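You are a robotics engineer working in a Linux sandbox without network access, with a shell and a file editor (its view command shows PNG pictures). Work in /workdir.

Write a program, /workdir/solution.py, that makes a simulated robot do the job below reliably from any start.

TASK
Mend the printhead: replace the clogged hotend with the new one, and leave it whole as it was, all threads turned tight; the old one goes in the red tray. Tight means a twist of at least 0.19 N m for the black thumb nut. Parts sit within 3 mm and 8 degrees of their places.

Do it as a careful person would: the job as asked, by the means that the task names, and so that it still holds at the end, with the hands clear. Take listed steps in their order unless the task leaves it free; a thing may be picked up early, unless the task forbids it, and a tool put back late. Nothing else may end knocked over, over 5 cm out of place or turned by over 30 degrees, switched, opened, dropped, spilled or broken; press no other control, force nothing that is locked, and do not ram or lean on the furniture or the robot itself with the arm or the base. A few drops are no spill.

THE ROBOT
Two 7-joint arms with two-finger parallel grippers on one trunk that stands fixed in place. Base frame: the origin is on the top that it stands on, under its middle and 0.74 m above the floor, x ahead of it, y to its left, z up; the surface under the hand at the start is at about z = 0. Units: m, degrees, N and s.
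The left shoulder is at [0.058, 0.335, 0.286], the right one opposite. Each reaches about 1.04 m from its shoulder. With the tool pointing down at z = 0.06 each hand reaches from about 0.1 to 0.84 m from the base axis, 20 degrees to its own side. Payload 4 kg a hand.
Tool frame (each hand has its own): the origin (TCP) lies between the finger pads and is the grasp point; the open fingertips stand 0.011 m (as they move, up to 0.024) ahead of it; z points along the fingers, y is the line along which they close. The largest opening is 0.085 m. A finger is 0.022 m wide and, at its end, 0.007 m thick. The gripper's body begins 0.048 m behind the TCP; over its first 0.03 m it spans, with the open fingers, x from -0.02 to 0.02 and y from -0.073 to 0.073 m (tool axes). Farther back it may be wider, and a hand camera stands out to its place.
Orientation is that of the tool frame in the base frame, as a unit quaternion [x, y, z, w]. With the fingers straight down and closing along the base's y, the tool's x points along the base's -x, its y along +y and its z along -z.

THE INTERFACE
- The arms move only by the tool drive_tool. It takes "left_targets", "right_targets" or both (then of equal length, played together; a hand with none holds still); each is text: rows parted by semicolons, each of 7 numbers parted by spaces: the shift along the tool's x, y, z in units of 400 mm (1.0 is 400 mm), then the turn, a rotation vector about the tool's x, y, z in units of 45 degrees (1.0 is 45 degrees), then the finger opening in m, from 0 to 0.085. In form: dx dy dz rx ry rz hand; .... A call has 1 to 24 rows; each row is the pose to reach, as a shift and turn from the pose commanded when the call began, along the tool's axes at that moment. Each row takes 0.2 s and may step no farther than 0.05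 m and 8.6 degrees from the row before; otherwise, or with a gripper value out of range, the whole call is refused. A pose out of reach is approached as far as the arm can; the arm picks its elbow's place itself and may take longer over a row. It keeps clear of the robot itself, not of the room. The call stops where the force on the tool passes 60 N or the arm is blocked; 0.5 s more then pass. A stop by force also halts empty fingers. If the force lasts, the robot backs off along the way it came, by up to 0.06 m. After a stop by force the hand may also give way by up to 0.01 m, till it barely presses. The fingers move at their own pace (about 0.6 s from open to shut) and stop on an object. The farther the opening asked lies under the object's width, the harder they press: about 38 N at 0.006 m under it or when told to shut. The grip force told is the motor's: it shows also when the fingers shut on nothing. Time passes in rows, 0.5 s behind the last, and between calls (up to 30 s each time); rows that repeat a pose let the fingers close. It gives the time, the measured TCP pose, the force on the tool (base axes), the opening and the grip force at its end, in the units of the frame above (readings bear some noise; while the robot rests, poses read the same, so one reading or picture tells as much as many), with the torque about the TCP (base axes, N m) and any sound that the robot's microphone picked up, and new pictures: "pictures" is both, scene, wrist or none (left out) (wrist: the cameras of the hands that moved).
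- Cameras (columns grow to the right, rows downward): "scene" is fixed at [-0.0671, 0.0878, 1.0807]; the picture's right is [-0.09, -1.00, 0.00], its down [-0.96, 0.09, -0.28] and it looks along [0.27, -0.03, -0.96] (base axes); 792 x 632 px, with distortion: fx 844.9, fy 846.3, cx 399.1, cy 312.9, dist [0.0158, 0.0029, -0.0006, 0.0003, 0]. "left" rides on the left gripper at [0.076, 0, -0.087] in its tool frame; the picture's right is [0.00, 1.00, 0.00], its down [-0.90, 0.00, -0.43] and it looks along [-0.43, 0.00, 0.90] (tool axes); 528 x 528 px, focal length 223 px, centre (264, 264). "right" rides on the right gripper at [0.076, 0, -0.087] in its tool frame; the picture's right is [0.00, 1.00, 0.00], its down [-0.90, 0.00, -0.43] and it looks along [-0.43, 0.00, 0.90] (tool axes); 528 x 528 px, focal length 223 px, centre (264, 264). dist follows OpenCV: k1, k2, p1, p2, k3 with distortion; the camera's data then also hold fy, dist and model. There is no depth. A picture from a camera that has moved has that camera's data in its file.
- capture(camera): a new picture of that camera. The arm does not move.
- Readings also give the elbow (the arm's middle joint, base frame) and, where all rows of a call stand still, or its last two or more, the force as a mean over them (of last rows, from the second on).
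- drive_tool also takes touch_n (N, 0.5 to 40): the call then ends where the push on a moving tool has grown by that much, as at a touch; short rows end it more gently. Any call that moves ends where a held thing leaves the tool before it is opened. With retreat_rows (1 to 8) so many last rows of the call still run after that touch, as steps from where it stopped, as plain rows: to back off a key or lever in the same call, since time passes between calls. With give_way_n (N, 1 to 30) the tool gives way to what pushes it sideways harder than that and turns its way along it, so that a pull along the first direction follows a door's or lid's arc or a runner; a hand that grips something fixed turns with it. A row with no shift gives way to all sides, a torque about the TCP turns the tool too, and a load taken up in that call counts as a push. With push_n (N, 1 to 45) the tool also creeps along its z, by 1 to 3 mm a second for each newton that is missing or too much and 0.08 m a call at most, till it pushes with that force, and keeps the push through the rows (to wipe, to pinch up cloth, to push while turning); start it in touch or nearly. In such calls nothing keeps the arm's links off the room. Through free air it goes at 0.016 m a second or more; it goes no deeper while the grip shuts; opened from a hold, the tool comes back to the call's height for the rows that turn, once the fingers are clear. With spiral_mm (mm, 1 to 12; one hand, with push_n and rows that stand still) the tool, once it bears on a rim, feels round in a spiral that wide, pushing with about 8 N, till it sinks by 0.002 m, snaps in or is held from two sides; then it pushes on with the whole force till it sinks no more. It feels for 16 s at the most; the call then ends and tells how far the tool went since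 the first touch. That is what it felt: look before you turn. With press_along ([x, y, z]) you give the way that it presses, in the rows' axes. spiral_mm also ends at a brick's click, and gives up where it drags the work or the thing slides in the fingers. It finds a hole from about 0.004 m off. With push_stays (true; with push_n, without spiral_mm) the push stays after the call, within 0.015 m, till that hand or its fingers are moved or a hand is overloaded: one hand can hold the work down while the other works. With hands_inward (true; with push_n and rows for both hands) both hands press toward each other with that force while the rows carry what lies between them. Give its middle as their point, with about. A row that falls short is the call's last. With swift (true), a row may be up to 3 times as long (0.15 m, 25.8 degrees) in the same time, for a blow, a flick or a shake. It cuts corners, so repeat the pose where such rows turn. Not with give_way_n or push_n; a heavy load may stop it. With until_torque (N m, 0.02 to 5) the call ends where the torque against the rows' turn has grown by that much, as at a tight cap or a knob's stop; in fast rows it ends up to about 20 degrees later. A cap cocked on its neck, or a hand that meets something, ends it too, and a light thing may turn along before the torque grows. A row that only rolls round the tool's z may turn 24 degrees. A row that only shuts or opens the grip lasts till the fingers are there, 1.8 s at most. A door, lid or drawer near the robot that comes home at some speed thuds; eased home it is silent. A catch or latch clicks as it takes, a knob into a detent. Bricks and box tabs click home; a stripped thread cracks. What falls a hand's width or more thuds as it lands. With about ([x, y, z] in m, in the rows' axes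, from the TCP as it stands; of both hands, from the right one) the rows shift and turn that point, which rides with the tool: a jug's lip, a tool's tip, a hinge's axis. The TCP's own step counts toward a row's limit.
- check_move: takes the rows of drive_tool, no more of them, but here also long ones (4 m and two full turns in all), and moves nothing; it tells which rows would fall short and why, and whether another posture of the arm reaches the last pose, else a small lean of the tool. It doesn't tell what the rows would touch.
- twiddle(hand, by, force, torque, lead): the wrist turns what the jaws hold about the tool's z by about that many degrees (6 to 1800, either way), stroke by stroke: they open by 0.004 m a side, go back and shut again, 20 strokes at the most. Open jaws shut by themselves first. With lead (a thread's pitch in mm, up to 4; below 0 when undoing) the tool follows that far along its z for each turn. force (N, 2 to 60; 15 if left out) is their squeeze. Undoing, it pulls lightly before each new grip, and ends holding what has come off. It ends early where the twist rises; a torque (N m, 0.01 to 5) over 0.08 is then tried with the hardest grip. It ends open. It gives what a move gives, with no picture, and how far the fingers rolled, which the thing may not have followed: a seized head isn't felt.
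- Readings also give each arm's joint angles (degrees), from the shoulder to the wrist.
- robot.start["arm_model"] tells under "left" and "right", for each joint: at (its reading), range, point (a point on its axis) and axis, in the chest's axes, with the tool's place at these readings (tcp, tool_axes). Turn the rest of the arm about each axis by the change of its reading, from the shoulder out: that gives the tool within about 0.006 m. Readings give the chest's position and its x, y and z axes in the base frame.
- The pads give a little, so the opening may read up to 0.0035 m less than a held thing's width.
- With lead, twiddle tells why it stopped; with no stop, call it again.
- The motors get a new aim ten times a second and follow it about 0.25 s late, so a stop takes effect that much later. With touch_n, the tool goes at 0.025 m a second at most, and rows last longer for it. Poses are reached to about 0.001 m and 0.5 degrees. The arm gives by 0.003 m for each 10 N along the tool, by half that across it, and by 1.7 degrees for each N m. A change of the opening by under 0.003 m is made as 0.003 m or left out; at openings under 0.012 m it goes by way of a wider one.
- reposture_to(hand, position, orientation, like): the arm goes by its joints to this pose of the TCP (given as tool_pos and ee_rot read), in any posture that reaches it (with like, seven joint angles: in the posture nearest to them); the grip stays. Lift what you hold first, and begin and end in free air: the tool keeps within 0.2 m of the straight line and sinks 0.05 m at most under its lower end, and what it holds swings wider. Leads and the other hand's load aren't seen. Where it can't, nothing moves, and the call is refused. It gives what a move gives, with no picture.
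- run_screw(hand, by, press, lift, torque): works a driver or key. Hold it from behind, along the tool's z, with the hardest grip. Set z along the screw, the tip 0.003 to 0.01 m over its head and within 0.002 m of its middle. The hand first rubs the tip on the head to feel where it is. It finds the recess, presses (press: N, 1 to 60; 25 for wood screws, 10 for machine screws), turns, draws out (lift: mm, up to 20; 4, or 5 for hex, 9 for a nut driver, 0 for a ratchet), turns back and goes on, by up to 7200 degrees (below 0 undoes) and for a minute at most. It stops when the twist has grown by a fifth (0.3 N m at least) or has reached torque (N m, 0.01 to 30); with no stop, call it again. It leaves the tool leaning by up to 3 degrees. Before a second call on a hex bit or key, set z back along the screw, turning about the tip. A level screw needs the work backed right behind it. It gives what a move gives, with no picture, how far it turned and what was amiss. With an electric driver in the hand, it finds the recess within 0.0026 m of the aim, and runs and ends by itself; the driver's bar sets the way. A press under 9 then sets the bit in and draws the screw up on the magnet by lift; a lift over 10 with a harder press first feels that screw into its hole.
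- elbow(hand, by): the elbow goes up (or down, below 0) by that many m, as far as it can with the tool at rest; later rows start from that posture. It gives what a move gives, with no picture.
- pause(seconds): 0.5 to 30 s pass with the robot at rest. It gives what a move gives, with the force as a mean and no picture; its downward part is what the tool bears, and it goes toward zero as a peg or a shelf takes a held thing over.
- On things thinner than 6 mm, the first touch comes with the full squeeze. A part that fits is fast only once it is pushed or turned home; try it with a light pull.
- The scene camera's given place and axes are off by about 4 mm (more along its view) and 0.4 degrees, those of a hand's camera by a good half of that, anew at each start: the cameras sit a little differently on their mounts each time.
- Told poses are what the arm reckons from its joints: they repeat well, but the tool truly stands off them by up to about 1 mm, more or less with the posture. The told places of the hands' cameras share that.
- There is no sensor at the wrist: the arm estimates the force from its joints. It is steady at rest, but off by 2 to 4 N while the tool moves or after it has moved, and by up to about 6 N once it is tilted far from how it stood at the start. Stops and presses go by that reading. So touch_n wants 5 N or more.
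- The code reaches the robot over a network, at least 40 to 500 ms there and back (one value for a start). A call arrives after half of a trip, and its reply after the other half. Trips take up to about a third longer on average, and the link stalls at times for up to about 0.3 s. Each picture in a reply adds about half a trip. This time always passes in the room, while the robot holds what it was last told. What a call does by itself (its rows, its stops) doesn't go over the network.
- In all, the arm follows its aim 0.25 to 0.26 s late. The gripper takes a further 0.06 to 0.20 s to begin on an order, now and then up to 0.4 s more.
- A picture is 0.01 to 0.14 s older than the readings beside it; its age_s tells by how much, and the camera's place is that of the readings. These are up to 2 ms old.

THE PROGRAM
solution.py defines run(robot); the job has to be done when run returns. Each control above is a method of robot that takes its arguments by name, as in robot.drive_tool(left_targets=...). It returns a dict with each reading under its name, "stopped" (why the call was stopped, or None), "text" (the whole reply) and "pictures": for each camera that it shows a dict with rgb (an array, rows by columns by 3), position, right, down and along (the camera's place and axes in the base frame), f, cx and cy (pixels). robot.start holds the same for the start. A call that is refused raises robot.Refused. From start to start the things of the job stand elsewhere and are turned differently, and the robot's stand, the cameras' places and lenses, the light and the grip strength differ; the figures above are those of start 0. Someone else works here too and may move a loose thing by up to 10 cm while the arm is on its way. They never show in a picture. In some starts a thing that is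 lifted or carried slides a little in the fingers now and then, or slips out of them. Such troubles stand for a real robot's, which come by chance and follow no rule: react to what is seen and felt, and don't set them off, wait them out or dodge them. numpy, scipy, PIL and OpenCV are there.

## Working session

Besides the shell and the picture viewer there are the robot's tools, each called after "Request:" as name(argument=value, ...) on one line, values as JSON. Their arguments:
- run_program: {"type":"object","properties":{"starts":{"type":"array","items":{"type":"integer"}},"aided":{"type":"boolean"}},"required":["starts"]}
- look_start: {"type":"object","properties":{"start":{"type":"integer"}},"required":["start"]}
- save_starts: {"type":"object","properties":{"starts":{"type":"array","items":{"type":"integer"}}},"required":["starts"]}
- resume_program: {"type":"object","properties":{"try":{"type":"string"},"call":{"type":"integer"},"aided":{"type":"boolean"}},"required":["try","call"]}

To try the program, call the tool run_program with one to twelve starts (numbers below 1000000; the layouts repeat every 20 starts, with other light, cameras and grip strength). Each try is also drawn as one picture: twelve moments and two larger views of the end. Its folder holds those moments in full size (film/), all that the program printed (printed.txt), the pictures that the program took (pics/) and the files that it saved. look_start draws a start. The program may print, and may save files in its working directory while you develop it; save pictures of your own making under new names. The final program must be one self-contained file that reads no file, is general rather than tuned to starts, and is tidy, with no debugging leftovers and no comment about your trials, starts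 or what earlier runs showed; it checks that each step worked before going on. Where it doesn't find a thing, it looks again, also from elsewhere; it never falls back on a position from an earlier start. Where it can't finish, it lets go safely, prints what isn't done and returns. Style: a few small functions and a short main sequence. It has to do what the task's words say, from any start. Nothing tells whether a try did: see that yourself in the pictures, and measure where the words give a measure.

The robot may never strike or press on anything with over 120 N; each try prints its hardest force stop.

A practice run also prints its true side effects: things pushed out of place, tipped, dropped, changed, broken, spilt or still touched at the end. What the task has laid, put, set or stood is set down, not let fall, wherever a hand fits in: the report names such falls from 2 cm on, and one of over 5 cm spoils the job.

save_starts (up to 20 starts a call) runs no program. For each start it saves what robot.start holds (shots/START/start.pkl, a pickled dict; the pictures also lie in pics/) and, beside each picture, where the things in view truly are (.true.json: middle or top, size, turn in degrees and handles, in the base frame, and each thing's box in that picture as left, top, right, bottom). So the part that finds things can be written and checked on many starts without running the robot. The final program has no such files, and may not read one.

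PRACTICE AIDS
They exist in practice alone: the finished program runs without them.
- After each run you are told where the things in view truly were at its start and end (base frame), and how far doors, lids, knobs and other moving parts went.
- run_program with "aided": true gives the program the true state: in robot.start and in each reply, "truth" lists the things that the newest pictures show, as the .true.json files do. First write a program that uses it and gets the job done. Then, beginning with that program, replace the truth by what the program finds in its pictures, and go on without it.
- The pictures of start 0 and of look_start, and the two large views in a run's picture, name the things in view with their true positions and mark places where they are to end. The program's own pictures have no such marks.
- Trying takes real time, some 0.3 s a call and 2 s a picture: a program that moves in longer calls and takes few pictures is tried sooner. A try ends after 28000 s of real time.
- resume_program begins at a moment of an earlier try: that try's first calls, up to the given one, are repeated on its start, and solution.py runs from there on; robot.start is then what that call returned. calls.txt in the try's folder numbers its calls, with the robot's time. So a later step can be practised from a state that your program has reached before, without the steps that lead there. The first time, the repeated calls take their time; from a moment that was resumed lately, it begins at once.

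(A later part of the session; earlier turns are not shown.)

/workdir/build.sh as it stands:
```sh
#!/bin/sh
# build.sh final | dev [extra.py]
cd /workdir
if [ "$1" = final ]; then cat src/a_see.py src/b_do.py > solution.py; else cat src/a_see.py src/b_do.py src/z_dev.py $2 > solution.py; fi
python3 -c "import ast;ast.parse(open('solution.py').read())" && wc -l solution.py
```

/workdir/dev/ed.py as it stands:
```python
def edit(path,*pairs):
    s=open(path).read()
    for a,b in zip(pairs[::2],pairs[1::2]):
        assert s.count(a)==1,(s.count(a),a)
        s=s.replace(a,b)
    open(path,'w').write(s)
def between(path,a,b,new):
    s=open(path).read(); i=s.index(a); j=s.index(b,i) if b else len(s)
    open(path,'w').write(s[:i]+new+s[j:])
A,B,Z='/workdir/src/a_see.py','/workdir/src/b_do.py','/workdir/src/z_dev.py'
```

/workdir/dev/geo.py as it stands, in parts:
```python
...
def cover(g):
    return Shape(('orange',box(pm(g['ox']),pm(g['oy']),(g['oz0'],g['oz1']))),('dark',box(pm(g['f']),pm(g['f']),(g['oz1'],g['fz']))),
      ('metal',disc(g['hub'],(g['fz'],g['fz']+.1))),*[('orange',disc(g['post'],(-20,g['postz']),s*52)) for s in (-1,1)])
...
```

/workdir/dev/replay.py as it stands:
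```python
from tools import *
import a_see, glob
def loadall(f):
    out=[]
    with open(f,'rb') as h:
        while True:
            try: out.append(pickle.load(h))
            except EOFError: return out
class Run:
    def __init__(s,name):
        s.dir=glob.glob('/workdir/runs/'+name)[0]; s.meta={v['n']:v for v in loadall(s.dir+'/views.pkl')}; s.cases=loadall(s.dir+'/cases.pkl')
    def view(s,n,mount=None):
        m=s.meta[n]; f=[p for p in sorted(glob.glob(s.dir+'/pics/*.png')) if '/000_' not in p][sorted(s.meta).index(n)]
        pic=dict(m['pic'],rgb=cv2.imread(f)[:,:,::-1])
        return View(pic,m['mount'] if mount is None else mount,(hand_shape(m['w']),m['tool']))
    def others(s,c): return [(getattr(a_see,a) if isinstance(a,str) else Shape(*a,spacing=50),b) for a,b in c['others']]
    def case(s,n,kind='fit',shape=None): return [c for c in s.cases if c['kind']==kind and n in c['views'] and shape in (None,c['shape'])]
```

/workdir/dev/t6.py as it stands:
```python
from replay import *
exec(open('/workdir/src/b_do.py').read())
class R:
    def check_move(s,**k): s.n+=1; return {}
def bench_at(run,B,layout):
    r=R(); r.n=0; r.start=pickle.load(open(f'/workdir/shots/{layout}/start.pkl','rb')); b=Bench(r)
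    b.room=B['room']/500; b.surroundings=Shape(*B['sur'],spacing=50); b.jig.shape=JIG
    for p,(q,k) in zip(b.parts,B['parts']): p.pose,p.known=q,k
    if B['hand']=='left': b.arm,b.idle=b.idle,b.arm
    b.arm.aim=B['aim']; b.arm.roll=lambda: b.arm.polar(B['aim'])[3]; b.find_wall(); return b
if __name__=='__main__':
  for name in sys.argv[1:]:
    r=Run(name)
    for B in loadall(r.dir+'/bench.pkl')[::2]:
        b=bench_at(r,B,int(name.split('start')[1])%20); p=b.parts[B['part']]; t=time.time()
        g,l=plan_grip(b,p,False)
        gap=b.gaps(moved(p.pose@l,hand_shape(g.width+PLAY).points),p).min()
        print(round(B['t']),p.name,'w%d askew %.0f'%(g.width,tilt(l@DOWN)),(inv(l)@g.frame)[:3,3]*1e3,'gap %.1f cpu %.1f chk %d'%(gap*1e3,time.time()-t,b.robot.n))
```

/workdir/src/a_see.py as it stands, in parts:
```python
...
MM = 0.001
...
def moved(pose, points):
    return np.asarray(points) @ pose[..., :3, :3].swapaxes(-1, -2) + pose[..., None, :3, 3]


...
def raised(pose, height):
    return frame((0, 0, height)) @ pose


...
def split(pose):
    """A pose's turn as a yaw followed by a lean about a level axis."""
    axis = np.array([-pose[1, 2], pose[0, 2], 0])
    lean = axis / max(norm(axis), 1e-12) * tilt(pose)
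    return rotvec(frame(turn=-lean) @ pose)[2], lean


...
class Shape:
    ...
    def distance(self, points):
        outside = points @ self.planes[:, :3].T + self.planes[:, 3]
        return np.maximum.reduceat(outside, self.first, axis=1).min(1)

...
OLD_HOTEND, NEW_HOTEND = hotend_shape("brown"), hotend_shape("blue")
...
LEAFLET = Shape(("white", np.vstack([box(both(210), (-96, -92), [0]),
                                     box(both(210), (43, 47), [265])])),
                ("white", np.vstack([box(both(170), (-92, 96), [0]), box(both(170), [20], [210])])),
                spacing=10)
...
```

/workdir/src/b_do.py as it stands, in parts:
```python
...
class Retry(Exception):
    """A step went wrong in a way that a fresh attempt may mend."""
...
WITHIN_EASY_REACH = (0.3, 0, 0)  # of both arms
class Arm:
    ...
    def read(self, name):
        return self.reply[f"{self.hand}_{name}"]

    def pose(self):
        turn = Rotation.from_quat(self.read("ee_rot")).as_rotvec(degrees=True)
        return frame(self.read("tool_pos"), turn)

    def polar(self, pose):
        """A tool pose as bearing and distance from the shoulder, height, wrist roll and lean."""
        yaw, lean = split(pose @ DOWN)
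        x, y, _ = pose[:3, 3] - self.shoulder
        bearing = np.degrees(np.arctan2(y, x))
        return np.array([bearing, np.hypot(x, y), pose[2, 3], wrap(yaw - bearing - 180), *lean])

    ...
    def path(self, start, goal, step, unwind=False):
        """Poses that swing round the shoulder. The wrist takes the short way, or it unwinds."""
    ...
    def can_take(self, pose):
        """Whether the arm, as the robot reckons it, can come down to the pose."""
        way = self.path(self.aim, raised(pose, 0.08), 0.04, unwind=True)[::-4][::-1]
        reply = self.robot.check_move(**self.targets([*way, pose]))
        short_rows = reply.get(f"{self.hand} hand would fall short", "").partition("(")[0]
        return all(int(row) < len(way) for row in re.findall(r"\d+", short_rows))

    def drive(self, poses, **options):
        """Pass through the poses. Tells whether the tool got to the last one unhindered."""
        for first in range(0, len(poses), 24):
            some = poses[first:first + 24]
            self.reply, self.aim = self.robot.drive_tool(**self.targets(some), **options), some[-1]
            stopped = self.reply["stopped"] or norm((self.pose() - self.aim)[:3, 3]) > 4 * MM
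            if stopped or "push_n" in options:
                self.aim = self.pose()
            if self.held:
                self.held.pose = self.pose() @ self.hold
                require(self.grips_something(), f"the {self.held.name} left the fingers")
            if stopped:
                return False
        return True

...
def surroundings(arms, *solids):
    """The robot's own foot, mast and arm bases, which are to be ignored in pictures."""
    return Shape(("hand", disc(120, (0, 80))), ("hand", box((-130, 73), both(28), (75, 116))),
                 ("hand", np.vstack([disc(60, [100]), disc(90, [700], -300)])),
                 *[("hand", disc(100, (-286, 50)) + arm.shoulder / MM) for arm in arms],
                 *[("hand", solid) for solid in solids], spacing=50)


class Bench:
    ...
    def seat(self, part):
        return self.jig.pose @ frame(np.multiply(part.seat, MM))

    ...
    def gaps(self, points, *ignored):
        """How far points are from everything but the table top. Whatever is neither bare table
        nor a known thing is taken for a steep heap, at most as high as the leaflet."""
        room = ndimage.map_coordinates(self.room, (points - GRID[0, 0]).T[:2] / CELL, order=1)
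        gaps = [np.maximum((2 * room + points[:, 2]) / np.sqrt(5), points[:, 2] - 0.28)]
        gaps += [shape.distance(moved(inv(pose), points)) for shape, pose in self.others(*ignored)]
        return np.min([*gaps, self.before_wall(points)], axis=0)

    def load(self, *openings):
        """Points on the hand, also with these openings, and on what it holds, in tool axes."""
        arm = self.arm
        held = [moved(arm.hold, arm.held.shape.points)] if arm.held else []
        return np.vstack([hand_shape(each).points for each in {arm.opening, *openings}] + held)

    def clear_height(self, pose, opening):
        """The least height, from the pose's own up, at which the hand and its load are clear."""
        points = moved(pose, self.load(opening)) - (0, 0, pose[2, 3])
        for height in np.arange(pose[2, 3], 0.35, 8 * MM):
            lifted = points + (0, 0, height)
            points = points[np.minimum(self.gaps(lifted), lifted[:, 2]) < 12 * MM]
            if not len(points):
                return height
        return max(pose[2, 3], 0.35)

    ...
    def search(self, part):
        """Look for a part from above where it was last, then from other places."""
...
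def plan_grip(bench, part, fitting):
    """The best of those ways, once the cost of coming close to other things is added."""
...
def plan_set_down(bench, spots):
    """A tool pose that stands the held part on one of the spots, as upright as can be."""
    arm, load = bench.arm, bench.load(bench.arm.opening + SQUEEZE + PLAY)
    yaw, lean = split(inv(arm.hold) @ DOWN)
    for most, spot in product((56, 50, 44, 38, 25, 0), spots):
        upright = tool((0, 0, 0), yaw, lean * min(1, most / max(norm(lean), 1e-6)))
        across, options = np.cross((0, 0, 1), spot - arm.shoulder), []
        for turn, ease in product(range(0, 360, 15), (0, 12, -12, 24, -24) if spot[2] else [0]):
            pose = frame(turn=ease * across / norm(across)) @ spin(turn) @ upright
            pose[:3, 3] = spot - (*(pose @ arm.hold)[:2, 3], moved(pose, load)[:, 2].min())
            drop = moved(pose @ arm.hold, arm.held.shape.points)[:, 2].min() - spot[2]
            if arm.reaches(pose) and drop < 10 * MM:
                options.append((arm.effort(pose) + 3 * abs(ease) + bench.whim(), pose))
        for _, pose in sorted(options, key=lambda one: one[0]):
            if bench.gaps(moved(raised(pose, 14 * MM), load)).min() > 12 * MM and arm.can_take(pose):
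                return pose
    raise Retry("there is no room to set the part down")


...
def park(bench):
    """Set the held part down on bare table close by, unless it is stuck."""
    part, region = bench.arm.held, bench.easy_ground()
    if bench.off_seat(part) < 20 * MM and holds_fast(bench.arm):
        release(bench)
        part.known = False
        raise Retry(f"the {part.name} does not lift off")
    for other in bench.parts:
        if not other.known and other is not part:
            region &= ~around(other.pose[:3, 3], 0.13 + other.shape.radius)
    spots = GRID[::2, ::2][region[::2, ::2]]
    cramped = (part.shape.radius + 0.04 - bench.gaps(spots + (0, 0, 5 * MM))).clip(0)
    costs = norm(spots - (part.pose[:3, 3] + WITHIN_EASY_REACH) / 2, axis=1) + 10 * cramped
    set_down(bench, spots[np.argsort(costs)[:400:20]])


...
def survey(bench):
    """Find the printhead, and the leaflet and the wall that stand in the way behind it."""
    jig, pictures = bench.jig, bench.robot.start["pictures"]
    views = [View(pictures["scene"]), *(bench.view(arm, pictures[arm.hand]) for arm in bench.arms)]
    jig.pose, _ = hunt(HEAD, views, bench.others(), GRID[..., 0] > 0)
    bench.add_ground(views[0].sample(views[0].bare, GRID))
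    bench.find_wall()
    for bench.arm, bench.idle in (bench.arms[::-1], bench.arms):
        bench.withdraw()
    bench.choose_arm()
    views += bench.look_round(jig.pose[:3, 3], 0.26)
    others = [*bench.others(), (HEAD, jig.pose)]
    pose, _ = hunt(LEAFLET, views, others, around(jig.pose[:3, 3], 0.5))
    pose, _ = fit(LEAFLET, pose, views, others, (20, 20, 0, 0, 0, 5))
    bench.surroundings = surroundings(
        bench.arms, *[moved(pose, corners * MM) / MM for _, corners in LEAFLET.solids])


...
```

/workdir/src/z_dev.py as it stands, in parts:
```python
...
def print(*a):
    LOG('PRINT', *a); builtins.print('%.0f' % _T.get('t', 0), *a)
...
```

```bash
cd /workdir && dev/lj 016_start50 880 1000 | head -70; ls runs/016_start50 runs/016_start50/film
```

```text
 880.4 #240 driv r 6 [374.5 194.6 130.4] w85.3 g0 j [ 55 50 -8 63 7 67 111]
 895.5 fit JIG [242, 244, 246] (374.3 192.3 -0.0 y-135 t0.0) -> (374.3 192.1 -0.0 y-135 t0.0) m0.89 
 895.5 fit NEW_HOTEND [242, 244, 246] (373.5 192.9 37.0 y-135 t0.0) -> (373.4 193.1 36.5 y-135 t2.3) m0.69 TRUE [374. 192. 37.] y-135 t0
 895.5 wall [ 70.8 -70.6 0. ] 0.513
 895.5 attempt fan cover
 895.5 put_on fan cover
 895.5 grasp fan cover printhead
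 897.3 #247 driv r 3 touch_n=15 [375. 195.1 142.9] w85.3 g0 j [ 70 50 25 62 -20 72 -103]
 902.2 #248 driv r 22 [ 153. -176.1 399.8] w85.3 g0 j [ 89 -21 17 105 6 95 -128]
 905.0 #249 driv r 11 [ 239.2 -318. 399.6] w85.3 g0 j [ 68 -28 32 105 14 98 -148]
 905.0 chk every row is in reach
 905.0 grip w40 askew 0 lean 0 bite [ 0. 0. 15.1] cpu 0.1
 906.8 #251 driv l 1 [133.2 494.8 400. ] w50.4 g0 j [ -32 -21 19 104 7 95 -130]
 912.2 #252 driv l 24 [389.1 368. 266.7] w50.4 g0 j [ -7 6 0 108 0 66 -106]
 917.5 #253 driv l 24 [363.4 -35.8 239.9] w50.4 g0 j [ 36 28 -22 85 11 70 -108]
 920.1 #254 driv l 10 [ 270.2 -139.3 136.9] w50.4 g0 j [ 52 40 -23 86 17 58 -110]
 922.9 #255 driv l 11 touch_n=15 [ 270.3 -139. 91.3] w50.4 g0 j [ 52 43 -22 89 19 52 -112]
 922.9 fit COVER [256] (269.3 -139.8 19.0 y-150 t0.0) -> (270.6 -141.8 19.4 y-150 t0.0) m0.83 TRUE [ 270. -141. 20.] y-150 t0
 922.9 chk every row is in reach
 922.9 grip w40 askew 0 lean 0 bite [ 0. 0. 15.1] cpu 0.1
 924.4 #258 driv l 2 [ 271.5 -141.1 91.9] w50.4 g0 j [ 52 43 -22 88 19 52 -112]
 926.0 #259 driv l 5 touch_n=15 [ 271.2 -141. 71.5] w50.4 g0 j [ 53 45 -21 89 20 49 -112]
 926.0 fit COVER [260] (270.6 -141.8 19.4 y-150 t0.0) -> (270.5 -142.0 19.7 y-149 t0.0) m0.82 TRUE [ 270. -141. 20.] y-150 t0
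 929.2 #261 driv l 12 touch_n=7 [ 272.3 -140.8 47.1] w50.4 g0 j [ 54 47 -20 90 20 46 -112]
 930.8 #262 driv l 1 [ 272.3 -141. 47.4] w40.0 g38 j [ 54 47 -20 90 20 46 -113]
 930.8 line_up
 934.4 #263 driv l 14 touch_n=15 [ 271.7 -141.6 106.8] w40.0 g36 j [ 52 42 -23 88 19 54 -111]
 939.8 #264 driv l 24 [389.2 91.8 113.6] w43.2 g37 j [ 16 28 -24 115 15 35 -88]
 944.8 #265 driv l 22 [ 270. -131.2 88.3] w40.8 g38 j [ 52 46 -23 84 18 59 -112]
 944.8 PRINT Trouble: the arm was held up on its way.
 944.8 park
 944.8 chk every row is in reach
 944.8 down (270.0 -140.0 20.1 y105 t0.0) lean 0 cpu 0.0
 948.8 #267 driv l 16 [ 271.3 -142.2 65.1] w40.8 g38 j [ 40 53 -47 89 44 57 -26]
 950.7 #268 elbo l 1 by=0.3 [ 270.7 -142.5 64.6] w40.8 g38 j [ 56 45 -17 90 17 48 -4] : row 1
 951.5 #269 driv l 1 touch_n=15 [ 270.6 -142.5 64.5] w40.8 g37 j [ 56 45 -17 90 17 48 -4]
 953.9 #270 driv l 10 touch_n=7 [ 270.9 -142.8 53.5] w40.0 g36 j [ 56 46 -17 90 17 46 -4] stopped in row 9 (left hand): TOUCH
 955.2 #271 driv l 6 touch_n=7 [ 271. -142.7 53.7] w40.0 g36 j [ 56 46 -17 90 17 46 -5] stopped in row 4 (left hand): TOUCH
 955.2 release
 956.4 #272 driv l 1 [ 270.5 -141.5 52.9] w50.0 g0 j [ 56 46 -17 90 17 47 -4]
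 957.7 #273 driv l 4 [ 270.5 -142. 89.1] w50.0 g0 j [ 55 43 -18 88 16 51 -4]
 958.8 #274 driv l 1 touch_n=15 [ 270.4 -142.3 89.7] w50.0 g0 j [ 55 43 -18 88 16 52 -4]
 959.9 #275 driv l 1 [ 270.4 -142.3 89.8] w84.8 g0 j [ 55 43 -18 88 16 52 -4]
 963.5 #276 driv l 15 [ 270. -139.7 103.6] w84.8 g0 j [ 41 49 -45 87 38 60 86]
 965.3 #277 elbo l 1 by=0.3 [ 269.5 -139.3 104.1] w84.8 g0 j [ 56 41 -17 88 14 53 104] : row 1
 980.6 measure COVER [279, 281, 283] (270.6 -143.4 19.9 y-75 t0.0) m0.84 TRUE [ 270. -142. 20.] y105 t0
 980.6 put_on fan cover
 980.6 grasp fan cover printhead
 980.6 chk every row is in reach
 980.6 grip w40 askew 0 lean 0 bite [ 0. 0. 15.1] cpu 0.1
 987.9 #285 driv l 1 [ 269.9 -140.2 103.8] w50.0 g0 j [ 67 40 1 89 -1 51 -114]
 991.9 #286 driv l 17 [ 270.9 -143.3 93.7] w50.0 g0 j [ 48 45 -30 88 26 54 -11]
 992.6 #287 driv l 1 touch_n=15 [ 270.7 -143.1 92.2] w50.0 g0 j [ 48 45 -30 88 26 54 -11]
 992.6 fit COVER [288] (270.6 -143.4 19.9 y105 t0.0) -> (270.4 -143.4 20.0 y105 t0.0) m0.82 TRUE [ 270. -142. 20.] y105 t0
 992.6 chk every row is in reach
 992.6 grip w40 askew 0 lean 0 bite [ 0. 0. 15.1] cpu 0.1
 994.1 #290 driv l 2 [ 270.7 -143.1 92.4] w50.0 g0 j [ 48 45 -30 88 26 54 -11]
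 995.7 #291 driv l 5 touch_n=15 [ 270.5 -143.1 73. ] w50.0 g0 j [ 49 47 -29 89 27 52 -12]
 995.7 fit COVER [292] (270.4 -143.4 20.0 y105 t0.0) -> (270.3 -143.4 20.0 y105 t0.0) m0.83 TRUE [ 270. -142. 20.] y105 t0
 999.0 #293 driv l 12 touch_n=7 [ 270.1 -143. 47.8] w50.0 g0 j [ 49 49 -29 90 29 49 -14]
runs/016_start50:
bench.pkl
calls.txt
cases.pkl
film
film.png
log.txt
pics
printed.txt
room.png
solution.py
views.pkl

runs/016_start50/film:
00_0s.png
01_28s.png
02_55s.png
03_98s.png
04_125s.png
05_163s.png
06_212s.png
07_455s.png
08_686s.png
09_945s.png
10_1215s.png
11_1532s.png
```

View /workdir/shots/10/pics/000_scene.png

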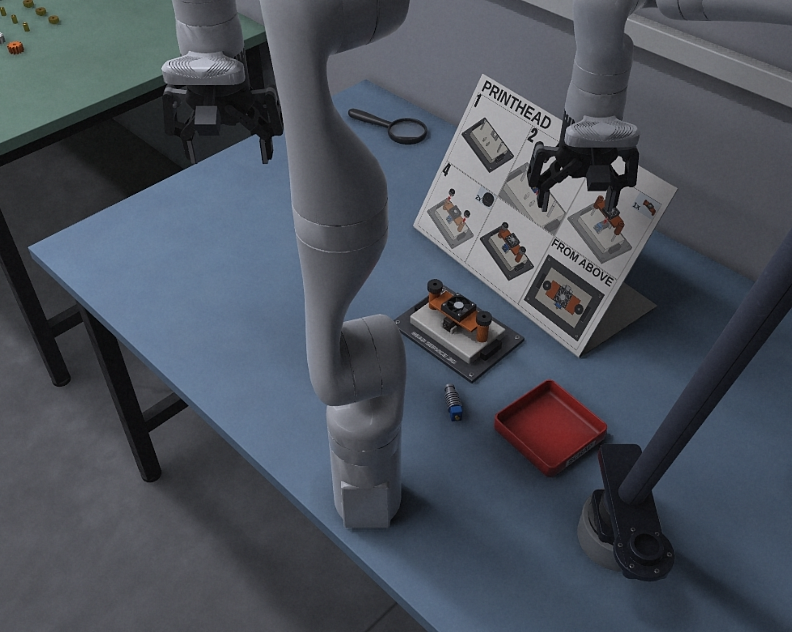

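```bash
cd /workdir/dev && cat > e1.py <<'EOF'
from ed import *
edit(B,
'''            lifted = points + (0, 0, height)
            points = points[np.minimum(self.gaps(lifted), lifted[:, 2]) < 12 * MM]
''','''            lifted = points + (0, 0, height)
            near = np.minimum(self.gaps(lifted), lifted[:, 2]) < 12 * MM
            points = points[near | (self.surroundings.distance(lifted) < 28 * MM)]
''',
'''    bench.surroundings = surroundings(
        bench.arms, *[moved(pose, corners * MM) / MM for _, corners in LEAFLET.solids])
''','''    corners = moved(pose, LEAFLET.points) / MM
    bench.surroundings = surroundings(bench.arms, np.vstack([corners, corners * (1, 1, 0)]))
''')
EOF
python3 e1.py
cat > t7.py <<'EOF'
from t6 import *
r=Run('016_start50')
B=[b for b in loadall(r.dir+'/bench.pkl') if b['t']<930][-1]; b=bench_at(r,B,10)
c=[c for c in r.cases if c['shape']=='LEAFLET' and c['kind']=='fit'][0]; pose=c['out'][0]
g,l=plan_grip(b,b.cover,True); a=b.arm; a.aim=b.cover.pose@l; a.held=b.cover; a.hold=inv(l); b.cover.known=False; a.opening=31
goal=raised(b.seat(b.cover)@l,.055); a.roll=lambda:a.polar(a.aim)[3]
route=[a.aim,*a.path(a.aim,goal,.015,unwind=True)]
old=[63,106,117,119,122,117,128,203,189,184,179,166,153,140,134,121,108,95,98,100,103,106,109,112,114,117,120,131,134,129]
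def true_gap(hs): return [int(1e3*LEAFLET.distance(moved(inv(pose)@raised(p,z-p[2,3]),b.load())).min()) for p,z in zip(route,ndimage.maximum_filter1d(hs,3))]
print('old',true_gap(np.array(old)*MM))
corners=moved(pose,LEAFLET.points)/MM
b.surroundings=surroundings(b.arms,np.vstack([corners,corners*(1,1,0)])); print(len(b.surroundings.planes), b.surroundings.first)
hs=[b.clear_height(p,31) for p in route]; print(np.int32(np.array(hs)*1e3)); print('new',true_gap(hs))
EOF
python3 t7.py
```

```text
old [23, 11, 4, 8, 7, -1, 9, 13, 17, 16, 19, 22, 22, 22, 22, 26, 26, 27, 30, 39, 47, 56, 65, 74, 83, 92, 105, 115, 123, 131]
103 [ 0 22 28 50 72 94]
[191 178 173 271 266 253 248 243 229 216 203 198 185 172 158 145 124 111  98 100 103 106 109 112 114 117 120 131 134 129]
new [31, 34, 34, 28, 32, 34, 32, 34, 36, 35, 34, 33, 37, 37, 37, 37, 38, 35, 35, 39, 48, 56, 65, 74, 83, 92, 105, 115, 123, 131]
```

```bash
cd /workdir/dev && cat > e2.py <<'EOF'
from ed import *
edit(B,
'''    cramped = (part.shape.radius + 0.04 - bench.gaps(spots + (0, 0, 5 * MM))).clip(0)
''','''    cramped = (part.shape.radius + 0.04 - bench.gaps(spots + (0, 0, 5 * MM))).clip(0)
    cramped += 0.3 * (0.14 - bench.surroundings.distance(spots + (0, 0, 0.12))).clip(0)
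''',
'''        for _, pose in sorted(options, key=lambda one: one[0]):
            if bench.gaps(moved(raised(pose, 14 * MM), load)).min() > 12 * MM and arm.can_take(pose):
                return pose
''','''        for _, pose in sorted(options, key=lambda one: one[0]):
            gap = bench.gaps(moved(raised(pose, 14 * MM), load)).min()
            if gap > 12 * MM and arm.can_take(pose):
                return pose
''')
EOF
python3 e2.py; cd ..; grep -il crack runs/01*/log.txt; grep -h -o -i -E "(sound|heard)[^;]*" runs/01[56]*/log.txt | sort | uniq -c | sort -rn | head; ./build.sh dev; awk 'length>100' src/a_see.py src/b_do.py
```

```text
1259 solution.py
```

Request:
run_program(starts=[50,70,44,45,55,78,41,49,43,57], aided=true)

```text
start 50: the program ran to its end; ended at 1538 s after 390 calls; force stops 0; side effects: none; picture: runs/017_start50/film.png
truly, at the start (base frame, m): new hotend middle [0.219, 0.205, 0.011], turned -81.0 degrees; fan cover middle [0.375, 0.191, 0.046], turned -135.0 degrees; black thumb nut middle [0.411, 0.228, 0.069], turned -135.0 degrees; black thumb nut middle [0.338, 0.154, 0.069], turned -135.0 degrees; clogged hotend middle [0.374, 0.192, 0.037], turned -135.0 degrees; head scrap top [0.171, 0.067, 0.004], turned -51.0 degrees; leaflet middle [0.542, 0.054, 0.133], turned -142.0 degrees; red tray middle [0.171, 0.067, 0.014], turned -51.0 degrees
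truly, at the end (base frame, m): new hotend middle [0.373, 0.192, 0.037], turned -135.0 degrees; fan cover middle [0.375, 0.191, 0.046], turned -135.0 degrees; black thumb nut middle [0.411, 0.228, 0.069], turned -85.0 degrees; black thumb nut middle [0.338, 0.154, 0.069], turned -99.0 degrees; clogged hotend middle [0.17, 0.066, 0.015], turned 165.0 degrees; head scrap top [0.171, 0.067, 0.004], turned -51.0 degrees; calculator middle [0.234, -0.431, 0.01], turned -131.0 degrees; red tray middle [0.171, 0.067, 0.014], turned -51.0 degrees
1538 The printhead is mended.

start 70: the program ran to its end; ended at 1552 s after 397 calls; force stops 0; side effects: none; picture: runs/017_start70/film.png
truly, at the start (base frame, m): new hotend middle [0.219, 0.205, 0.011], turned -81.0 degrees; fan cover middle [0.375, 0.191, 0.046], turned -135.0 degrees; black thumb nut middle [0.411, 0.228, 0.069], turned -135.0 degrees; black thumb nut middle [0.338, 0.154, 0.069], turned -135.0 degrees; clogged hotend middle [0.374, 0.192, 0.037], turned -135.0 degrees; head scrap top [0.171, 0.067, 0.004], turned -51.0 degrees; leaflet middle [0.542, 0.054, 0.133], turned -142.0 degrees; red tray middle [0.171, 0.067, 0.014], turned -51.0 degrees
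truly, at the end (base frame, m): new hotend middle [0.374, 0.192, 0.037], turned -135.0 degrees; fan cover middle [0.375, 0.191, 0.046], turned -135.0 degrees; black thumb nut middle [0.411, 0.228, 0.069], turned -99.0 degrees; black thumb nut middle [0.338, 0.154, 0.069], turned -73.0 degrees; clogged hotend middle [0.17, 0.065, 0.015], turned 166.0 degrees; head scrap top [0.171, 0.067, 0.004], turned -51.0 degrees; calculator middle [0.234, -0.431, 0.01], turned -131.0 degrees; red tray middle [0.171, 0.067, 0.014], turned -51.0 degrees
930 Trouble: the hand was held down.
1552 The printhead is mended.

start 44: the program ran to its end; ended at 1526 s after 362 calls; force stops 0; side effects: none; picture: runs/017_start44/film.png
truly, at the start (base frame, m): new hotend middle [0.154, 0.136, 0.011], turned -154.0 degrees; fan cover middle [0.375, 0.191, 0.046], turned -135.0 degrees; black thumb nut middle [0.412, 0.228, 0.069], turned -135.0 degrees; black thumb nut middle [0.338, 0.154, 0.069], turned -135.0 degrees; clogged hotend middle [0.374, 0.192, 0.037], turned -135.0 degrees; head scrap top [0.134, -0.064, 0.004], turned -135.0 degrees; leaflet middle [0.488, 0.015, 0.133], turned -152.0 degrees; red tray middle [0.134, -0.064, 0.014], turned -135.0 degrees
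truly, at the end (base frame, m): new hotend middle [0.375, 0.191, 0.037], turned -135.0 degrees; fan cover middle [0.375, 0.191, 0.046], turned -135.0 degrees; black thumb nut middle [0.412, 0.228, 0.069], turned -92.0 degrees; black thumb nut middle [0.338, 0.154, 0.069], turned -86.0 degrees; clogged hotend middle [0.133, -0.066, 0.015], turned 180.0 degrees; head scrap top [0.134, -0.064, 0.004], turned -135.0 degrees; red tray middle [0.134, -0.064, 0.014], turned -135.0 degrees
1526 The printhead is mended.

start 45: the program ran to its end; ended at 1403 s after 351 calls; force stops 0; side effects: none; picture: runs/017_start45/film.png
truly, at the start (base frame, m): new hotend middle [0.295, 0.04, 0.011], turned 127.0 degrees; fan cover middle [0.375, 0.191, 0.046], turned -135.0 degrees; black thumb nut middle [0.411, 0.228, 0.069], turned -135.0 degrees; black thumb nut middle [0.338, 0.154, 0.069], turned -135.0 degrees; clogged hotend middle [0.374, 0.192, 0.037], turned -135.0 degrees; head scrap top [0.148, 0.062, 0.004], turned -94.0 degrees; leaflet middle [0.602, 0.011, 0.133], turned -142.0 degrees; red tray middle [0.148, 0.062, 0.014], turned -94.0 degrees
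truly, at the end (base frame, m): new hotend middle [0.374, 0.192, 0.037], turned -135.0 degrees; fan cover middle [0.375, 0.191, 0.046], turned -135.0 degrees; black thumb nut middle [0.411, 0.228, 0.069], turned 51.0 degrees; black thumb nut middle [0.338, 0.154, 0.069], turned 150.0 degrees; clogged hotend middle [0.147, 0.064, 0.015], turned -180.0 degrees; head scrap top [0.148, 0.062, 0.004], turned -94.0 degrees; calculator middle [0.234, -0.431, 0.01], turned -131.0 degrees; red tray middle [0.148, 0.062, 0.014], turned -94.0 degrees
1403 The printhead is mended.

start 55: the program ran to its end; ended at 1580 s after 385 calls; force stops 0; side effects: none; picture: runs/017_start55/film.png
truly, at the start (base frame, m): new hotend middle [0.178, -0.035, 0.011], turned -133.0 degrees; fan cover middle [0.304, 0.12, 0.046], turned -135.0 degrees; black thumb nut middle [0.341, 0.157, 0.069], turned -135.0 degrees; black thumb nut middle [0.267, 0.083, 0.069], turned -135.0 degrees; clogged hotend middle [0.303, 0.121, 0.037], turned -135.0 degrees; head scrap top [0.064, -0.134, 0.004], turned -135.0 degrees; leaflet middle [0.494, -0.005, 0.133], turned -129.0 degrees
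truly, at the end (base frame, m): new hotend middle [0.303, 0.121, 0.037], turned -135.0 degrees; fan cover middle [0.304, 0.12, 0.046], turned -135.0 degrees; black thumb nut middle [0.341, 0.157, 0.069], turned -170.0 degrees; black thumb nut middle [0.267, 0.083, 0.069], turned -106.0 degrees; clogged hotend middle [0.063, -0.137, 0.015], turned 88.0 degrees; head scrap top [0.064, -0.134, 0.004], turned -135.0 degrees; calculator middle [0.163, -0.502, 0.01], turned -131.0 degrees
822 Trouble: the clogged hotend left the fingers.
1579 The printhead is mended.

start 78: the program ran to its end; ended at 1562 s after 351 calls; force stops 0; side effects: none; picture: runs/017_start78/film.png
truly, at the start (base frame, m): new hotend middle [0.227, -0.239, 0.011], turned -80.0 degrees; fan cover middle [0.233, -0.049, 0.046], turned -45.0 degrees; black thumb nut middle [0.197, -0.013, 0.069], turned -45.0 degrees; black thumb nut middle [0.27, -0.086, 0.069], turned -45.0 degrees; clogged hotend middle [0.233, -0.05, 0.037], turned -45.0 degrees; head scrap top [0.427, -0.211, 0.004], turned -155.0 degrees; leaflet middle [0.44, 0.071, 0.133], turned -40.0 degrees; red tray middle [0.427, -0.211, 0.014], turned -155.0 degrees
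truly, at the end (base frame, m): new hotend middle [0.233, -0.051, 0.037], turned -45.0 degrees; fan cover middle [0.233, -0.049, 0.046], turned -45.0 degrees; black thumb nut middle [0.197, -0.013, 0.069], turned 129.0 degrees; black thumb nut middle [0.27, -0.086, 0.069], turned -116.0 degrees; clogged hotend middle [0.427, -0.209, 0.015], turned 15.0 degrees; head scrap top [0.427, -0.211, 0.004], turned -155.0 degrees; leaflet middle [0.44, 0.071, 0.133], turned -40.0 degrees
1562 The printhead is mended.

start 41: the program ran to its end; ended at 1425 s after 348 calls; force stops 0; side effects: none; picture: runs/017_start41/film.png
truly, at the start (base frame, m): new hotend middle [0.339, -0.045, 0.011], turned 34.0 degrees; fan cover middle [0.233, -0.05, 0.046], turned -45.0 degrees; black thumb nut middle [0.197, -0.013, 0.069], turned -45.0 degrees; black thumb nut middle [0.27, -0.086, 0.069], turned -45.0 degrees; clogged hotend middle [0.233, -0.05, 0.037], turned -45.0 degrees; head scrap top [0.404, -0.139, 0.004], turned -137.0 degrees; leaflet middle [0.478, 0.088, 0.133], turned -34.0 degrees; red tray middle [0.404, -0.139, 0.014], turned -137.0 degrees
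truly, at the end (base frame, m): new hotend middle [0.232, -0.05, 0.037], turned -45.0 degrees; fan cover middle [0.233, -0.05, 0.046], turned -45.0 degrees; black thumb nut middle [0.197, -0.013, 0.069], turned 33.0 degrees; black thumb nut middle [0.27, -0.086, 0.069], turned -68.0 degrees; clogged hotend middle [0.403, -0.139, 0.015], turned -75.0 degrees; head scrap top [0.404, -0.139, 0.004], turned -137.0 degrees
1425 The printhead is mended.

start 49: the program ran to its end; ended at 1408 s after 345 calls; force stops 0; side effects: none; picture: runs/017_start49/film.png
truly, at the start (base frame, m): new hotend middle [0.36, 0.035, 0.011], turned -8.0 degrees; fan cover middle [0.304, 0.12, 0.046], turned -135.0 degrees; black thumb nut middle [0.341, 0.157, 0.069], turned -135.0 degrees; black thumb nut middle [0.267, 0.083, 0.069], turned -135.0 degrees; clogged hotend middle [0.303, 0.121, 0.037], turned -135.0 degrees; head scrap top [0.209, -0.05, 0.004], turned 43.0 degrees; leaflet middle [0.59, 0.038, 0.133], turned -141.0 degrees; red tray middle [0.209, -0.05, 0.014], turned 43.0 degrees
truly, at the end (base frame, m): new hotend middle [0.303, 0.121, 0.037], turned -135.0 degrees; fan cover middle [0.304, 0.121, 0.046], turned -135.0 degrees; black thumb nut middle [0.341, 0.157, 0.069], turned 118.0 degrees; black thumb nut middle [0.267, 0.083, 0.069], turned 171.0 degrees; clogged hotend middle [0.207, -0.051, 0.015], turned 165.0 degrees; head scrap top [0.209, -0.05, 0.004], turned 43.0 degrees; red tray middle [0.209, -0.05, 0.014], turned 43.0 degrees
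1407 The printhead is mended.

start 43: the program ran to its end; ended at 1424 s after 349 calls; force stops 0; side effects: none; picture: runs/017_start43/film.png
truly, at the start (base frame, m): new hotend middle [0.405, -0.187, 0.011], turned -145.0 degrees; fan cover middle [0.233, -0.05, 0.046], turned -45.0 degrees; black thumb nut middle [0.197, -0.013, 0.069], turned -45.0 degrees; black thumb nut middle [0.27, -0.086, 0.069], turned -45.0 degrees; clogged hotend middle [0.233, -0.05, 0.037], turned -45.0 degrees; head scrap top [0.488, -0.29, 0.004], turned -45.0 degrees; red tray middle [0.488, -0.29, 0.014], turned -45.0 degrees; leaflet middle [0.464, 0.085, 0.133], turned -57.0 degrees
truly, at the end (base frame, m): new hotend middle [0.233, -0.05, 0.037], turned -45.0 degrees; fan cover middle [0.233, -0.05, 0.046], turned -45.0 degrees; black thumb nut middle [0.197, -0.013, 0.069], turned -66.0 degrees; black thumb nut middle [0.27, -0.086, 0.069], turned -104.0 degrees; clogged hotend middle [0.489, -0.291, 0.015], turned -90.0 degrees; head scrap top [0.488, -0.29, 0.004], turned -45.0 degrees
1424 The printhead is mended.

start 57: the program ran to its end; ended at 1456 s after 349 calls; force stops 0; side effects: none; picture: runs/017_start57/film.png
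truly, at the start (base frame, m): new hotend middle [0.181, -0.263, 0.011], turned 136.0 degrees; fan cover middle [0.233, -0.12, 0.046], turned -45.0 degrees; black thumb nut middle [0.197, -0.083, 0.069], turned -45.0 degrees; black thumb nut middle [0.27, -0.157, 0.069], turned -45.0 degrees; clogged hotend middle [0.233, -0.121, 0.037], turned -45.0 degrees; head scrap top [0.34, -0.31, 0.004], turned -84.0 degrees; leaflet middle [0.397, 0.07, 0.133], turned -54.0 degrees; red tray middle [0.34, -0.31, 0.014], turned -84.0 degrees
truly, at the end (base frame, m): new hotend middle [0.233, -0.121, 0.037], turned -45.0 degrees; fan cover middle [0.234, -0.12, 0.046], turned -45.0 degrees; black thumb nut middle [0.197, -0.083, 0.069], turned 149.0 degrees; black thumb nut middle [0.27, -0.157, 0.069], turned -114.0 degrees; clogged hotend middle [0.339, -0.308, 0.015], turned 15.0 degrees; head scrap top [0.34, -0.311, 0.004], turned -84.0 degrees; leaflet middle [0.397, 0.07, 0.133], turned -54.0 degrees
1456 The printhead is mended.
```

```bash
cd /workdir/dev; cat > t8.py <<'EOF'
from replay import *
import re
for d in sorted(glob.glob('/workdir/runs/'+sys.argv[1]+'*')):
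    r=Run(d.split('/')[-1]); first={}; worst={}
    for n,m in sorted(r.meta.items()):
        for t in m['truth'] or []:
            if 'centre' in t and not re.search('hotend|cover|nut',t['name']):
                f=first.setdefault(t['name'],t); worst[t['name']]=max(worst.get(t['name'],0),round(1e3*norm(np.subtract(t['centre'],f['centre']))))
    F=[(norm([float(x) for x in m[2].split()]),m[1]) for m in re.finditer(r'^ *([\d.]+) +#.* F \[([^\]]*)\]',open(d+'/log.txt').read(),re.M)]
    print(d[-11:],{k:v for k,v in worst.items() if v},'Fmax',[(round(f),t) for f,t in sorted(F)[::-1][:3]])
EOF
python3 t8.py 017; cd ..; dev/lg 017_start70 915 960 | head -30; dev/lg 017_start55 790 850 | head -40
```

```text
017_start41 {} Fmax [(7, '1212.1'), (6, '971.9'), (5, '1192.8')]
017_start43 {} Fmax [(7, '1210.5'), (6, '971.7'), (4, '198.6')]
017_start44 {} Fmax [(7, '1077.2'), (6, '1076.3'), (5, '1313.8')]
017_start45 {} Fmax [(4, '771.6'), (4, '753.8'), (4, '191.2')]
017_start49 {} Fmax [(9, '960.5'), (8, '1198.2'), (7, '961.3')]
017_start50 {} Fmax [(8, '875.7'), (7, '1328.9'), (7, '847.1')]
017_start55 {} Fmax [(5, '1113.8'), (4, '1564.7'), (4, '1091.0')]
017_start57 {'red tray': 1} Fmax [(9, '982.5'), (9, '981.7'), (7, '641.5')]
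017_start70 {} Fmax [(11, '1098.0'), (9, '1097.2'), (6, '431.1')]
017_start78 {} Fmax [(7, '814.0'), (5, '1020.4'), (5, '1344.5')]
 917.8 #247 driv l 16 [ 287.4 -172.3 211.7] F [ 0 -1 -2] w50.4 g0
 923.1 #248 driv l 24 touch_n=15 [ 287.4 -172.9 107.8] F [ 0 -1 0] w50.4 g0
 924.3 #249 driv l 3 touch_n=15 [ 287.2 -172.8 94.6] F [ 0 -1 0] w50.4 g0
 924.3 fit COVER [250] (289.8 -170.8 19.5 y-150 t0.0) -> (292.5 -168.6 19.7 y-150 t0.0) m0.89 TRUE [ 292. -169. 20.] y-150 t0
 924.3 chk every row is in reach
 924.3 grip w40 askew 0 lean 0 bite [ 0. 0. 15.1] cpu 0.1
 930.1 #252 driv l 24 touch_n=15 [ 287. -172.7 201.8] F [ 0 -1 -2] w50.4 g0
 930.1 PRINT Trouble: the hand was held down.
 930.1 put_on fan cover
 930.1 chk every row is in reach
 930.1 grip w40 askew 0 lean 0 bite [ 0. 0. 15.1] cpu 0.1
 932.2 #254 driv l 6 [ 292.6 -168.4 212.2] F [-1 -1 -2] w50.4 g0
 937.5 #255 driv l 24 touch_n=15 [ 292.7 -168.9 105.6] F [-1 0 0] w50.4 g0
 938.7 #256 driv l 3 touch_n=15 [ 292.6 -168.9 92.2] F [-1 -2 0] w50.4 g0
 938.7 fit COVER [257] (292.5 -168.6 19.7 y-150 t0.0) -> (292.3 -168.5 19.9 y-150 t0.0) m0.90 TRUE [ 292. -169. 20.] y-150 t0
 938.7 chk every row is in reach
 938.7 grip w40 askew 0 lean 0 bite [ 0. 0. 15.1] cpu 0.1
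 944.6 #259 driv l 24 touch_n=15 [ 292.8 -168.3 198.7] F [-1 -1 -3] w50.4 g0
 945.9 #260 driv l 4 touch_n=15 [ 293. -168.6 216.9] F [ 0 0 -2] w50.4 g0
 946.9 #261 driv l 2 [ 293. -168.4 216.4] F [ 0 0 -2] w50.4 g0
 952.3 #262 driv l 24 touch_n=15 [ 292.2 -168.3 111.7] F [-1 0 1] w50.4 g0
 954.7 #263 driv l 9 touch_n=15 [ 292.5 -168.6 71.6] F [-1 -1 0] w50.4 g0
 954.7 fit COVER [264] (292.3 -168.5 19.9 y-150 t0.0) -> (292.6 -168.6 20.0 y-150 t0.0) m0.89 TRUE [ 292. -169. 20.] y-150 t0
 957.9 #265 driv l 12 touch_n=7 [ 292.5 -168.8 47.4] F [ 0 -1 0] w50.4 g0
 959.6 #266 driv l 1 [ 292.5 -168.8 47.6] F [-1 -1 0] w39.9 g48
 797.8 #171 driv l 1 touch_n=15 [379.8 320.2 98.3] F [ 1 0 -2] w84.7 g0
 799.2 #172 driv l 1 [379.8 320.2 98.3] F [ 1 0 -2] w32.3 g0
 804.3 #173 driv l 21 [303.4 121.6 98.6] F [2 1 1] w32.3 g0
 806.4 #174 elbo l 1 by=0.3 [303.6 121.5 98.6] F [1 1 1] w32.3 g0 left hand out of reach, approached as far as the arm can: row 1
 806.4 fit OLD_HOTEND [175] (304.1 121.6 37.0 y-135 t0.0) -> (304.2 121.2 37.0 y-135 t0.0) m0.70 TRUE [303. 121. 37.] y-135 t0
 806.4 chk every row is in reach
 806.4 chk every row is in reach
 806.4 grip w22 askew 0 lean 0 bite [ 0. 0. 19.2] cpu 0.1
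 809.2 #178 driv l 2 [303.7 121.7 98.6] F [1 1 0] w32.3 g0
 810.8 #179 driv l 4 touch_n=15 [303.9 121.9 81.3] F [0 1 1] w32.3 g0
 810.8 fit OLD_HOTEND [180] (304.2 121.2 37.0 y-135 t0.0) -> (303.9 121.3 37.1 y-135 t0.0) m0.65 TRUE [303. 121. 37.] y-135 t0
 814.7 #181 driv l 12 touch_n=7 [304.1 121.5 56. ] F [2 1 0] w32.3 g0
 816.7 #182 driv l 1 [303.6 121. 56.4] F [2 0 0] w22.0 g42
 816.7 chk every row is in reach
 816.7 down (64.5 -133.4 14.9 y180 t0.0) lean 0 cpu 0.1
 819.8 #184 driv l 8 touch_n=15 [304.2 121.4 89.3] F [ 1 1 -3] w22.0 g41
 821.7 #185 driv l 24 [290.9 79.4 114.8] F [0 1 0] w10.3 g0 @ 6 : the held thing left the tool
 821.7 PRINT Trouble: the clogged hotend left the fingers.
 823.4 #186 driv l 3 touch_n=15 [290.7 79.2 127.1] F [ 1 0 -2] w13.7 g0
 825.1 #187 driv l 1 [290.6 79.3 126.8] F [ 1 0 -2] w85.1 g0
 829.0 #188 driv l 15 [289.7 79.7 279.7] F [ 0 1 -1] w85.1 g0
 830.9 #189 elbo l 1 by=0.3 [289.6 79.8 279.7] F [1 1 0] w85.1 g0 left hand out of reach, approached as far as the arm can: row 1
 832.0 #190 driv l 1 touch_n=15 [289.7 79.8 279.7] F [0 1 0] w85.1 g0
 848.8 hunt OLD_HOTEND [192, 194, 196] (283.2 89.4 23.1 y60 t119.8) s0.20 TRUE [283. 90. 37.] y29 t180
```

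```bash
cd /workdir/dev && cat > e3.py <<'EOF'
from ed import *
edit(B,
"norm((self.pose() - self.aim)[:3, 3]) > 4 * MM","norm((self.pose() - self.aim)[:3, 3]) > 6 * MM",
"(part.pose[:3, 3] + WITHIN_EASY_REACH) / 2, axis=1)","(2 * part.pose[:3, 3] + WITHIN_EASY_REACH) / 3, axis=1)")
EOF
python3 e3.py; cd ..; cat > src/x_fail.py <<'EOF'
_psd = plan_set_down
def plan_set_down(bench, spots):
    if bench.arm.hand == 'left': raise Retry('practice: no room')
    return _psd(bench, spots)
_mp = measure_printhead
def measure_printhead(bench):
    _mp(bench)
    if bench.arm.hand == 'right': NEW_HOTEND.least_match = 2
EOF
./build.sh dev src/x_fail.py
```

```text
1267 solution.py
```

Request:
run_program(starts=[50,26], aided=true)

```text
start 50: the program ran to its end; ended at 994 s after 301 calls; force stops 0; side effects: none; picture: runs/018_start50/film.png
truly, at the start (base frame, m): new hotend middle [0.219, 0.205, 0.011], turned -81.0 degrees; fan cover middle [0.375, 0.191, 0.046], turned -135.0 degrees; black thumb nut middle [0.411, 0.228, 0.069], turned -135.0 degrees; black thumb nut middle [0.338, 0.154, 0.069], turned -135.0 degrees; clogged hotend middle [0.374, 0.192, 0.037], turned -135.0 degrees; head scrap top [0.171, 0.067, 0.004], turned -51.0 degrees; leaflet middle [0.542, 0.054, 0.133], turned -142.0 degrees; red tray middle [0.171, 0.067, 0.014], turned -51.0 degrees
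truly, at the end (base frame, m): new hotend middle [0.374, 0.192, 0.037], turned -135.0 degrees; fan cover middle [0.374, 0.191, 0.046], turned -135.0 degrees; black thumb nut middle [0.29, 0.28, 0.007], turned 166.0 degrees; black thumb nut middle [0.279, 0.1, 0.007], turned 173.0 degrees; clogged hotend middle [0.169, 0.067, 0.015], turned 165.0 degrees; head scrap top [0.171, 0.067, 0.004], turned -51.0 degrees; calculator middle [0.234, -0.431, 0.01], turned -131.0 degrees
985 Trouble: practice: no room.
985 Trouble: practice: no room.
985 Trouble: practice: no room.
985 Trouble: practice: no room.
985 Trouble: practice: no room.
985 Trouble: practice: no room.
985 Trouble: practice: no room.
985 Trouble: practice: no room.
985 Trouble: practice: no room.
985 Trouble: practice: no room.
985 Trouble: practice: no room.
985 Trouble: practice: no room.
985 Trouble: practice: no room.
985 Trouble: practice: no room.
985 Trouble: practice: no room.
985 Trouble: practice: no room.
985 Trouble: practice: no room.
985 Trouble: practice: no room.
985 Trouble: practice: no room.
985 Trouble: practice: no room.
994 Not done: screw a thumb nut on tight; screw a thumb nut on tight.

start 26: the program ran to its end; ended at 1640 s after 523 calls; force stops 0; side effects: none; picture: runs/018_start26/film.png
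truly, at the start (base frame, m): new hotend middle [0.228, 0.422, 0.011], turned 108.0 degrees; fan cover middle [0.28, 0.25, 0.046], turned -90.0 degrees; black thumb nut middle [0.28, 0.302, 0.069], turned -90.0 degrees; black thumb nut middle [0.28, 0.198, 0.069], turned -90.0 degrees; clogged hotend middle [0.279, 0.25, 0.037], turned -90.0 degrees; head scrap top [0.29, -0.1, 0.004], turned -90.0 degrees; leaflet middle [0.52, 0.186, 0.133], turned -92.0 degrees; red tray middle [0.29, -0.1, 0.014], turned -90.0 degrees; magnifying glass middle [0.63, 0.77, 0.009], turned -75.0 degrees
truly, at the end (base frame, m): new hotend middle [0.228, 0.422, 0.011], turned 108.0 degrees; fan cover middle [0.28, 0.25, 0.046], turned -90.0 degrees; black thumb nut middle [0.28, 0.302, 0.069], turned -90.0 degrees; black thumb nut middle [0.28, 0.198, 0.069], turned -90.0 degrees; clogged hotend middle [0.279, 0.25, 0.037], turned -90.0 degrees; head scrap top [0.29, -0.1, 0.004], turned -90.0 degrees; red tray middle [0.29, -0.1, 0.014], turned -90.0 degrees
278 Trouble: the new hotend is nowhere to be seen.
442 Trouble: the new hotend is nowhere to be seen.
562 Trouble: the new hotend is nowhere to be seen.
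720 Trouble: the new hotend is nowhere to be seen.
903 Trouble: the new hotend is nowhere to be seen.
1054 Trouble: the new hotend is nowhere to be seen.
1217 Trouble: the new hotend is nowhere to be seen.
1325 Trouble: the new hotend is nowhere to be seen.
1462 Trouble: the new hotend is nowhere to be seen.
1629 Trouble: the new hotend is nowhere to be seen.
1640 Not done: take a thumb nut off; take a thumb nut off; take the fan cover off; lay the clogged hotend in the red tray; put the new hotend in; put the fan cover back; screw a thumb nut on tight; screw a thumb nut on tight.
```

```bash
cd /workdir && grep -E "PRINT|attempt|down \(| grip w" runs/018_start50/log.txt | uniq -f1 | cut -c1-120 | head -50; grep -o -E "^ *[0-9.]+ +#[0-9]+ [a-z]+ [lr]" runs/018_start50/log.txt | awk '{if($4!=p)print $1,$4; p=$4}' | tr '\n' ';'; for r in runs/017*; do echo; echo -n $r; grep -o -E "^ *[0-9.]+ +#[0-9]+ [a-z]+ [lr]" $r/log.txt | awk '{if($4!=p)print " "$1,$4; p=$4}' | tr '\n' ';'; done
```

```text
   0.0 attempt
  75.8 attempt thumb nut
 200.2   grip w25 askew 0 lean 0 bite [ 0.   0.  16.5] cpu 0.3
 431.6   down (290.0 280.0 7.1 y165 t0.0) lean 0 cpu 0.0
 466.2 attempt thumb nut
 466.2   grip w25 askew 0 lean 0 bite [ 0.   0.  16.5] cpu 0.3
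 687.5   down (280.0 100.0 7.1 y-0 t0.0) lean 0 cpu 0.0
 722.2 attempt fan cover
 722.2   grip w40 askew 0 lean 0 bite [ 0.   0.  15.1] cpu 0.2
 734.6   grip w40 askew 0 lean 0 bite [ 0.   0.  15.1] cpu 0.1
 743.9   down (230.0 -100.0 20.1 y-135 t0.0) lean 0 cpu 0.1
 781.0 attempt clogged hotend
 781.0   grip w22 askew 0 lean 0 bite [ 0.   0.  19.2] cpu 0.2
 795.3   grip w22 askew 0 lean 0 bite [-0.   0.  16.7] cpu 0.1
 803.4   down (171.9 65.9 14.9 y165 t0.0) lean 0 cpu 0.1
 810.7   down (170.2 67.9 14.2 y165 t0.0) lean 0 cpu 0.1
 839.4 attempt new hotend
 839.4   grip w22 askew 0 lean 0 bite [-0.   0.  16.7] cpu 0.1
 898.1 attempt fan cover
 907.8   grip w40 askew 0 lean 0 bite [ 0.   0.  15.1] cpu 0.1
 970.5 attempt thumb nut
 970.5   grip w25 askew 6 lean 6 bite [-0.   0.  16.5] cpu 0.1
 985.1 PRINT Trouble: practice: no room.
 985.1 attempt
 985.1 PRINT Trouble: practice: no room.
 994.2 PRINT Not done: screw a thumb nut on tight; screw a thumb nut on tight.
5.4 l;8.8 r;18.7 l;103.7 r;107.0 l;161.7 r;909.6 l;
runs/017_start41 8.5 l; 13.7 r; 110.5 l; 113.6 r; 179.9 l; 181.2 r; 885.2 l; 886.6 r;
runs/017_start43 5.6 l; 10.2 r; 15.3 l; 19.7 r; 182.2 l; 183.7 r; 938.0 l; 939.8 r;
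runs/017_start44 5.9 l; 10.4 r; 18.5 l; 112.7 r; 117.3 l; 177.9 r; 830.9 l; 919.4 r; 986.7 l; 988.4 r;
runs/017_start45 6.0 l; 10.9 r; 20.8 l; 109.2 r; 112.5 l; 154.7 r; 157.9 l; 858.3 r; 859.8 l;
runs/017_start49 5.9 l; 11.7 r; 19.2 l; 72.0 r; 185.3 l; 187.0 r; 1166.5 l; 1168.1 r;
runs/017_start50 6.2 l; 9.6 r; 19.6 l; 107.6 r; 111.0 l; 165.8 r; 909.8 l;
runs/017_start55 6.0 l; 13.6 r; 21.6 l; 127.1 r; 131.8 l;
runs/017_start57 5.2 l; 11.1 r; 19.2 l; 104.8 r; 107.6 l; 150.1 r; 152.9 l;
runs/017_start70 5.7 l; 9.2 r; 17.1 l; 104.3 r; 107.6 l; 164.4 r; 903.1 l;
runs/017_start78 6.1 l; 11.2 r; 15.9 l; 21.0 r; 192.8 l;
```

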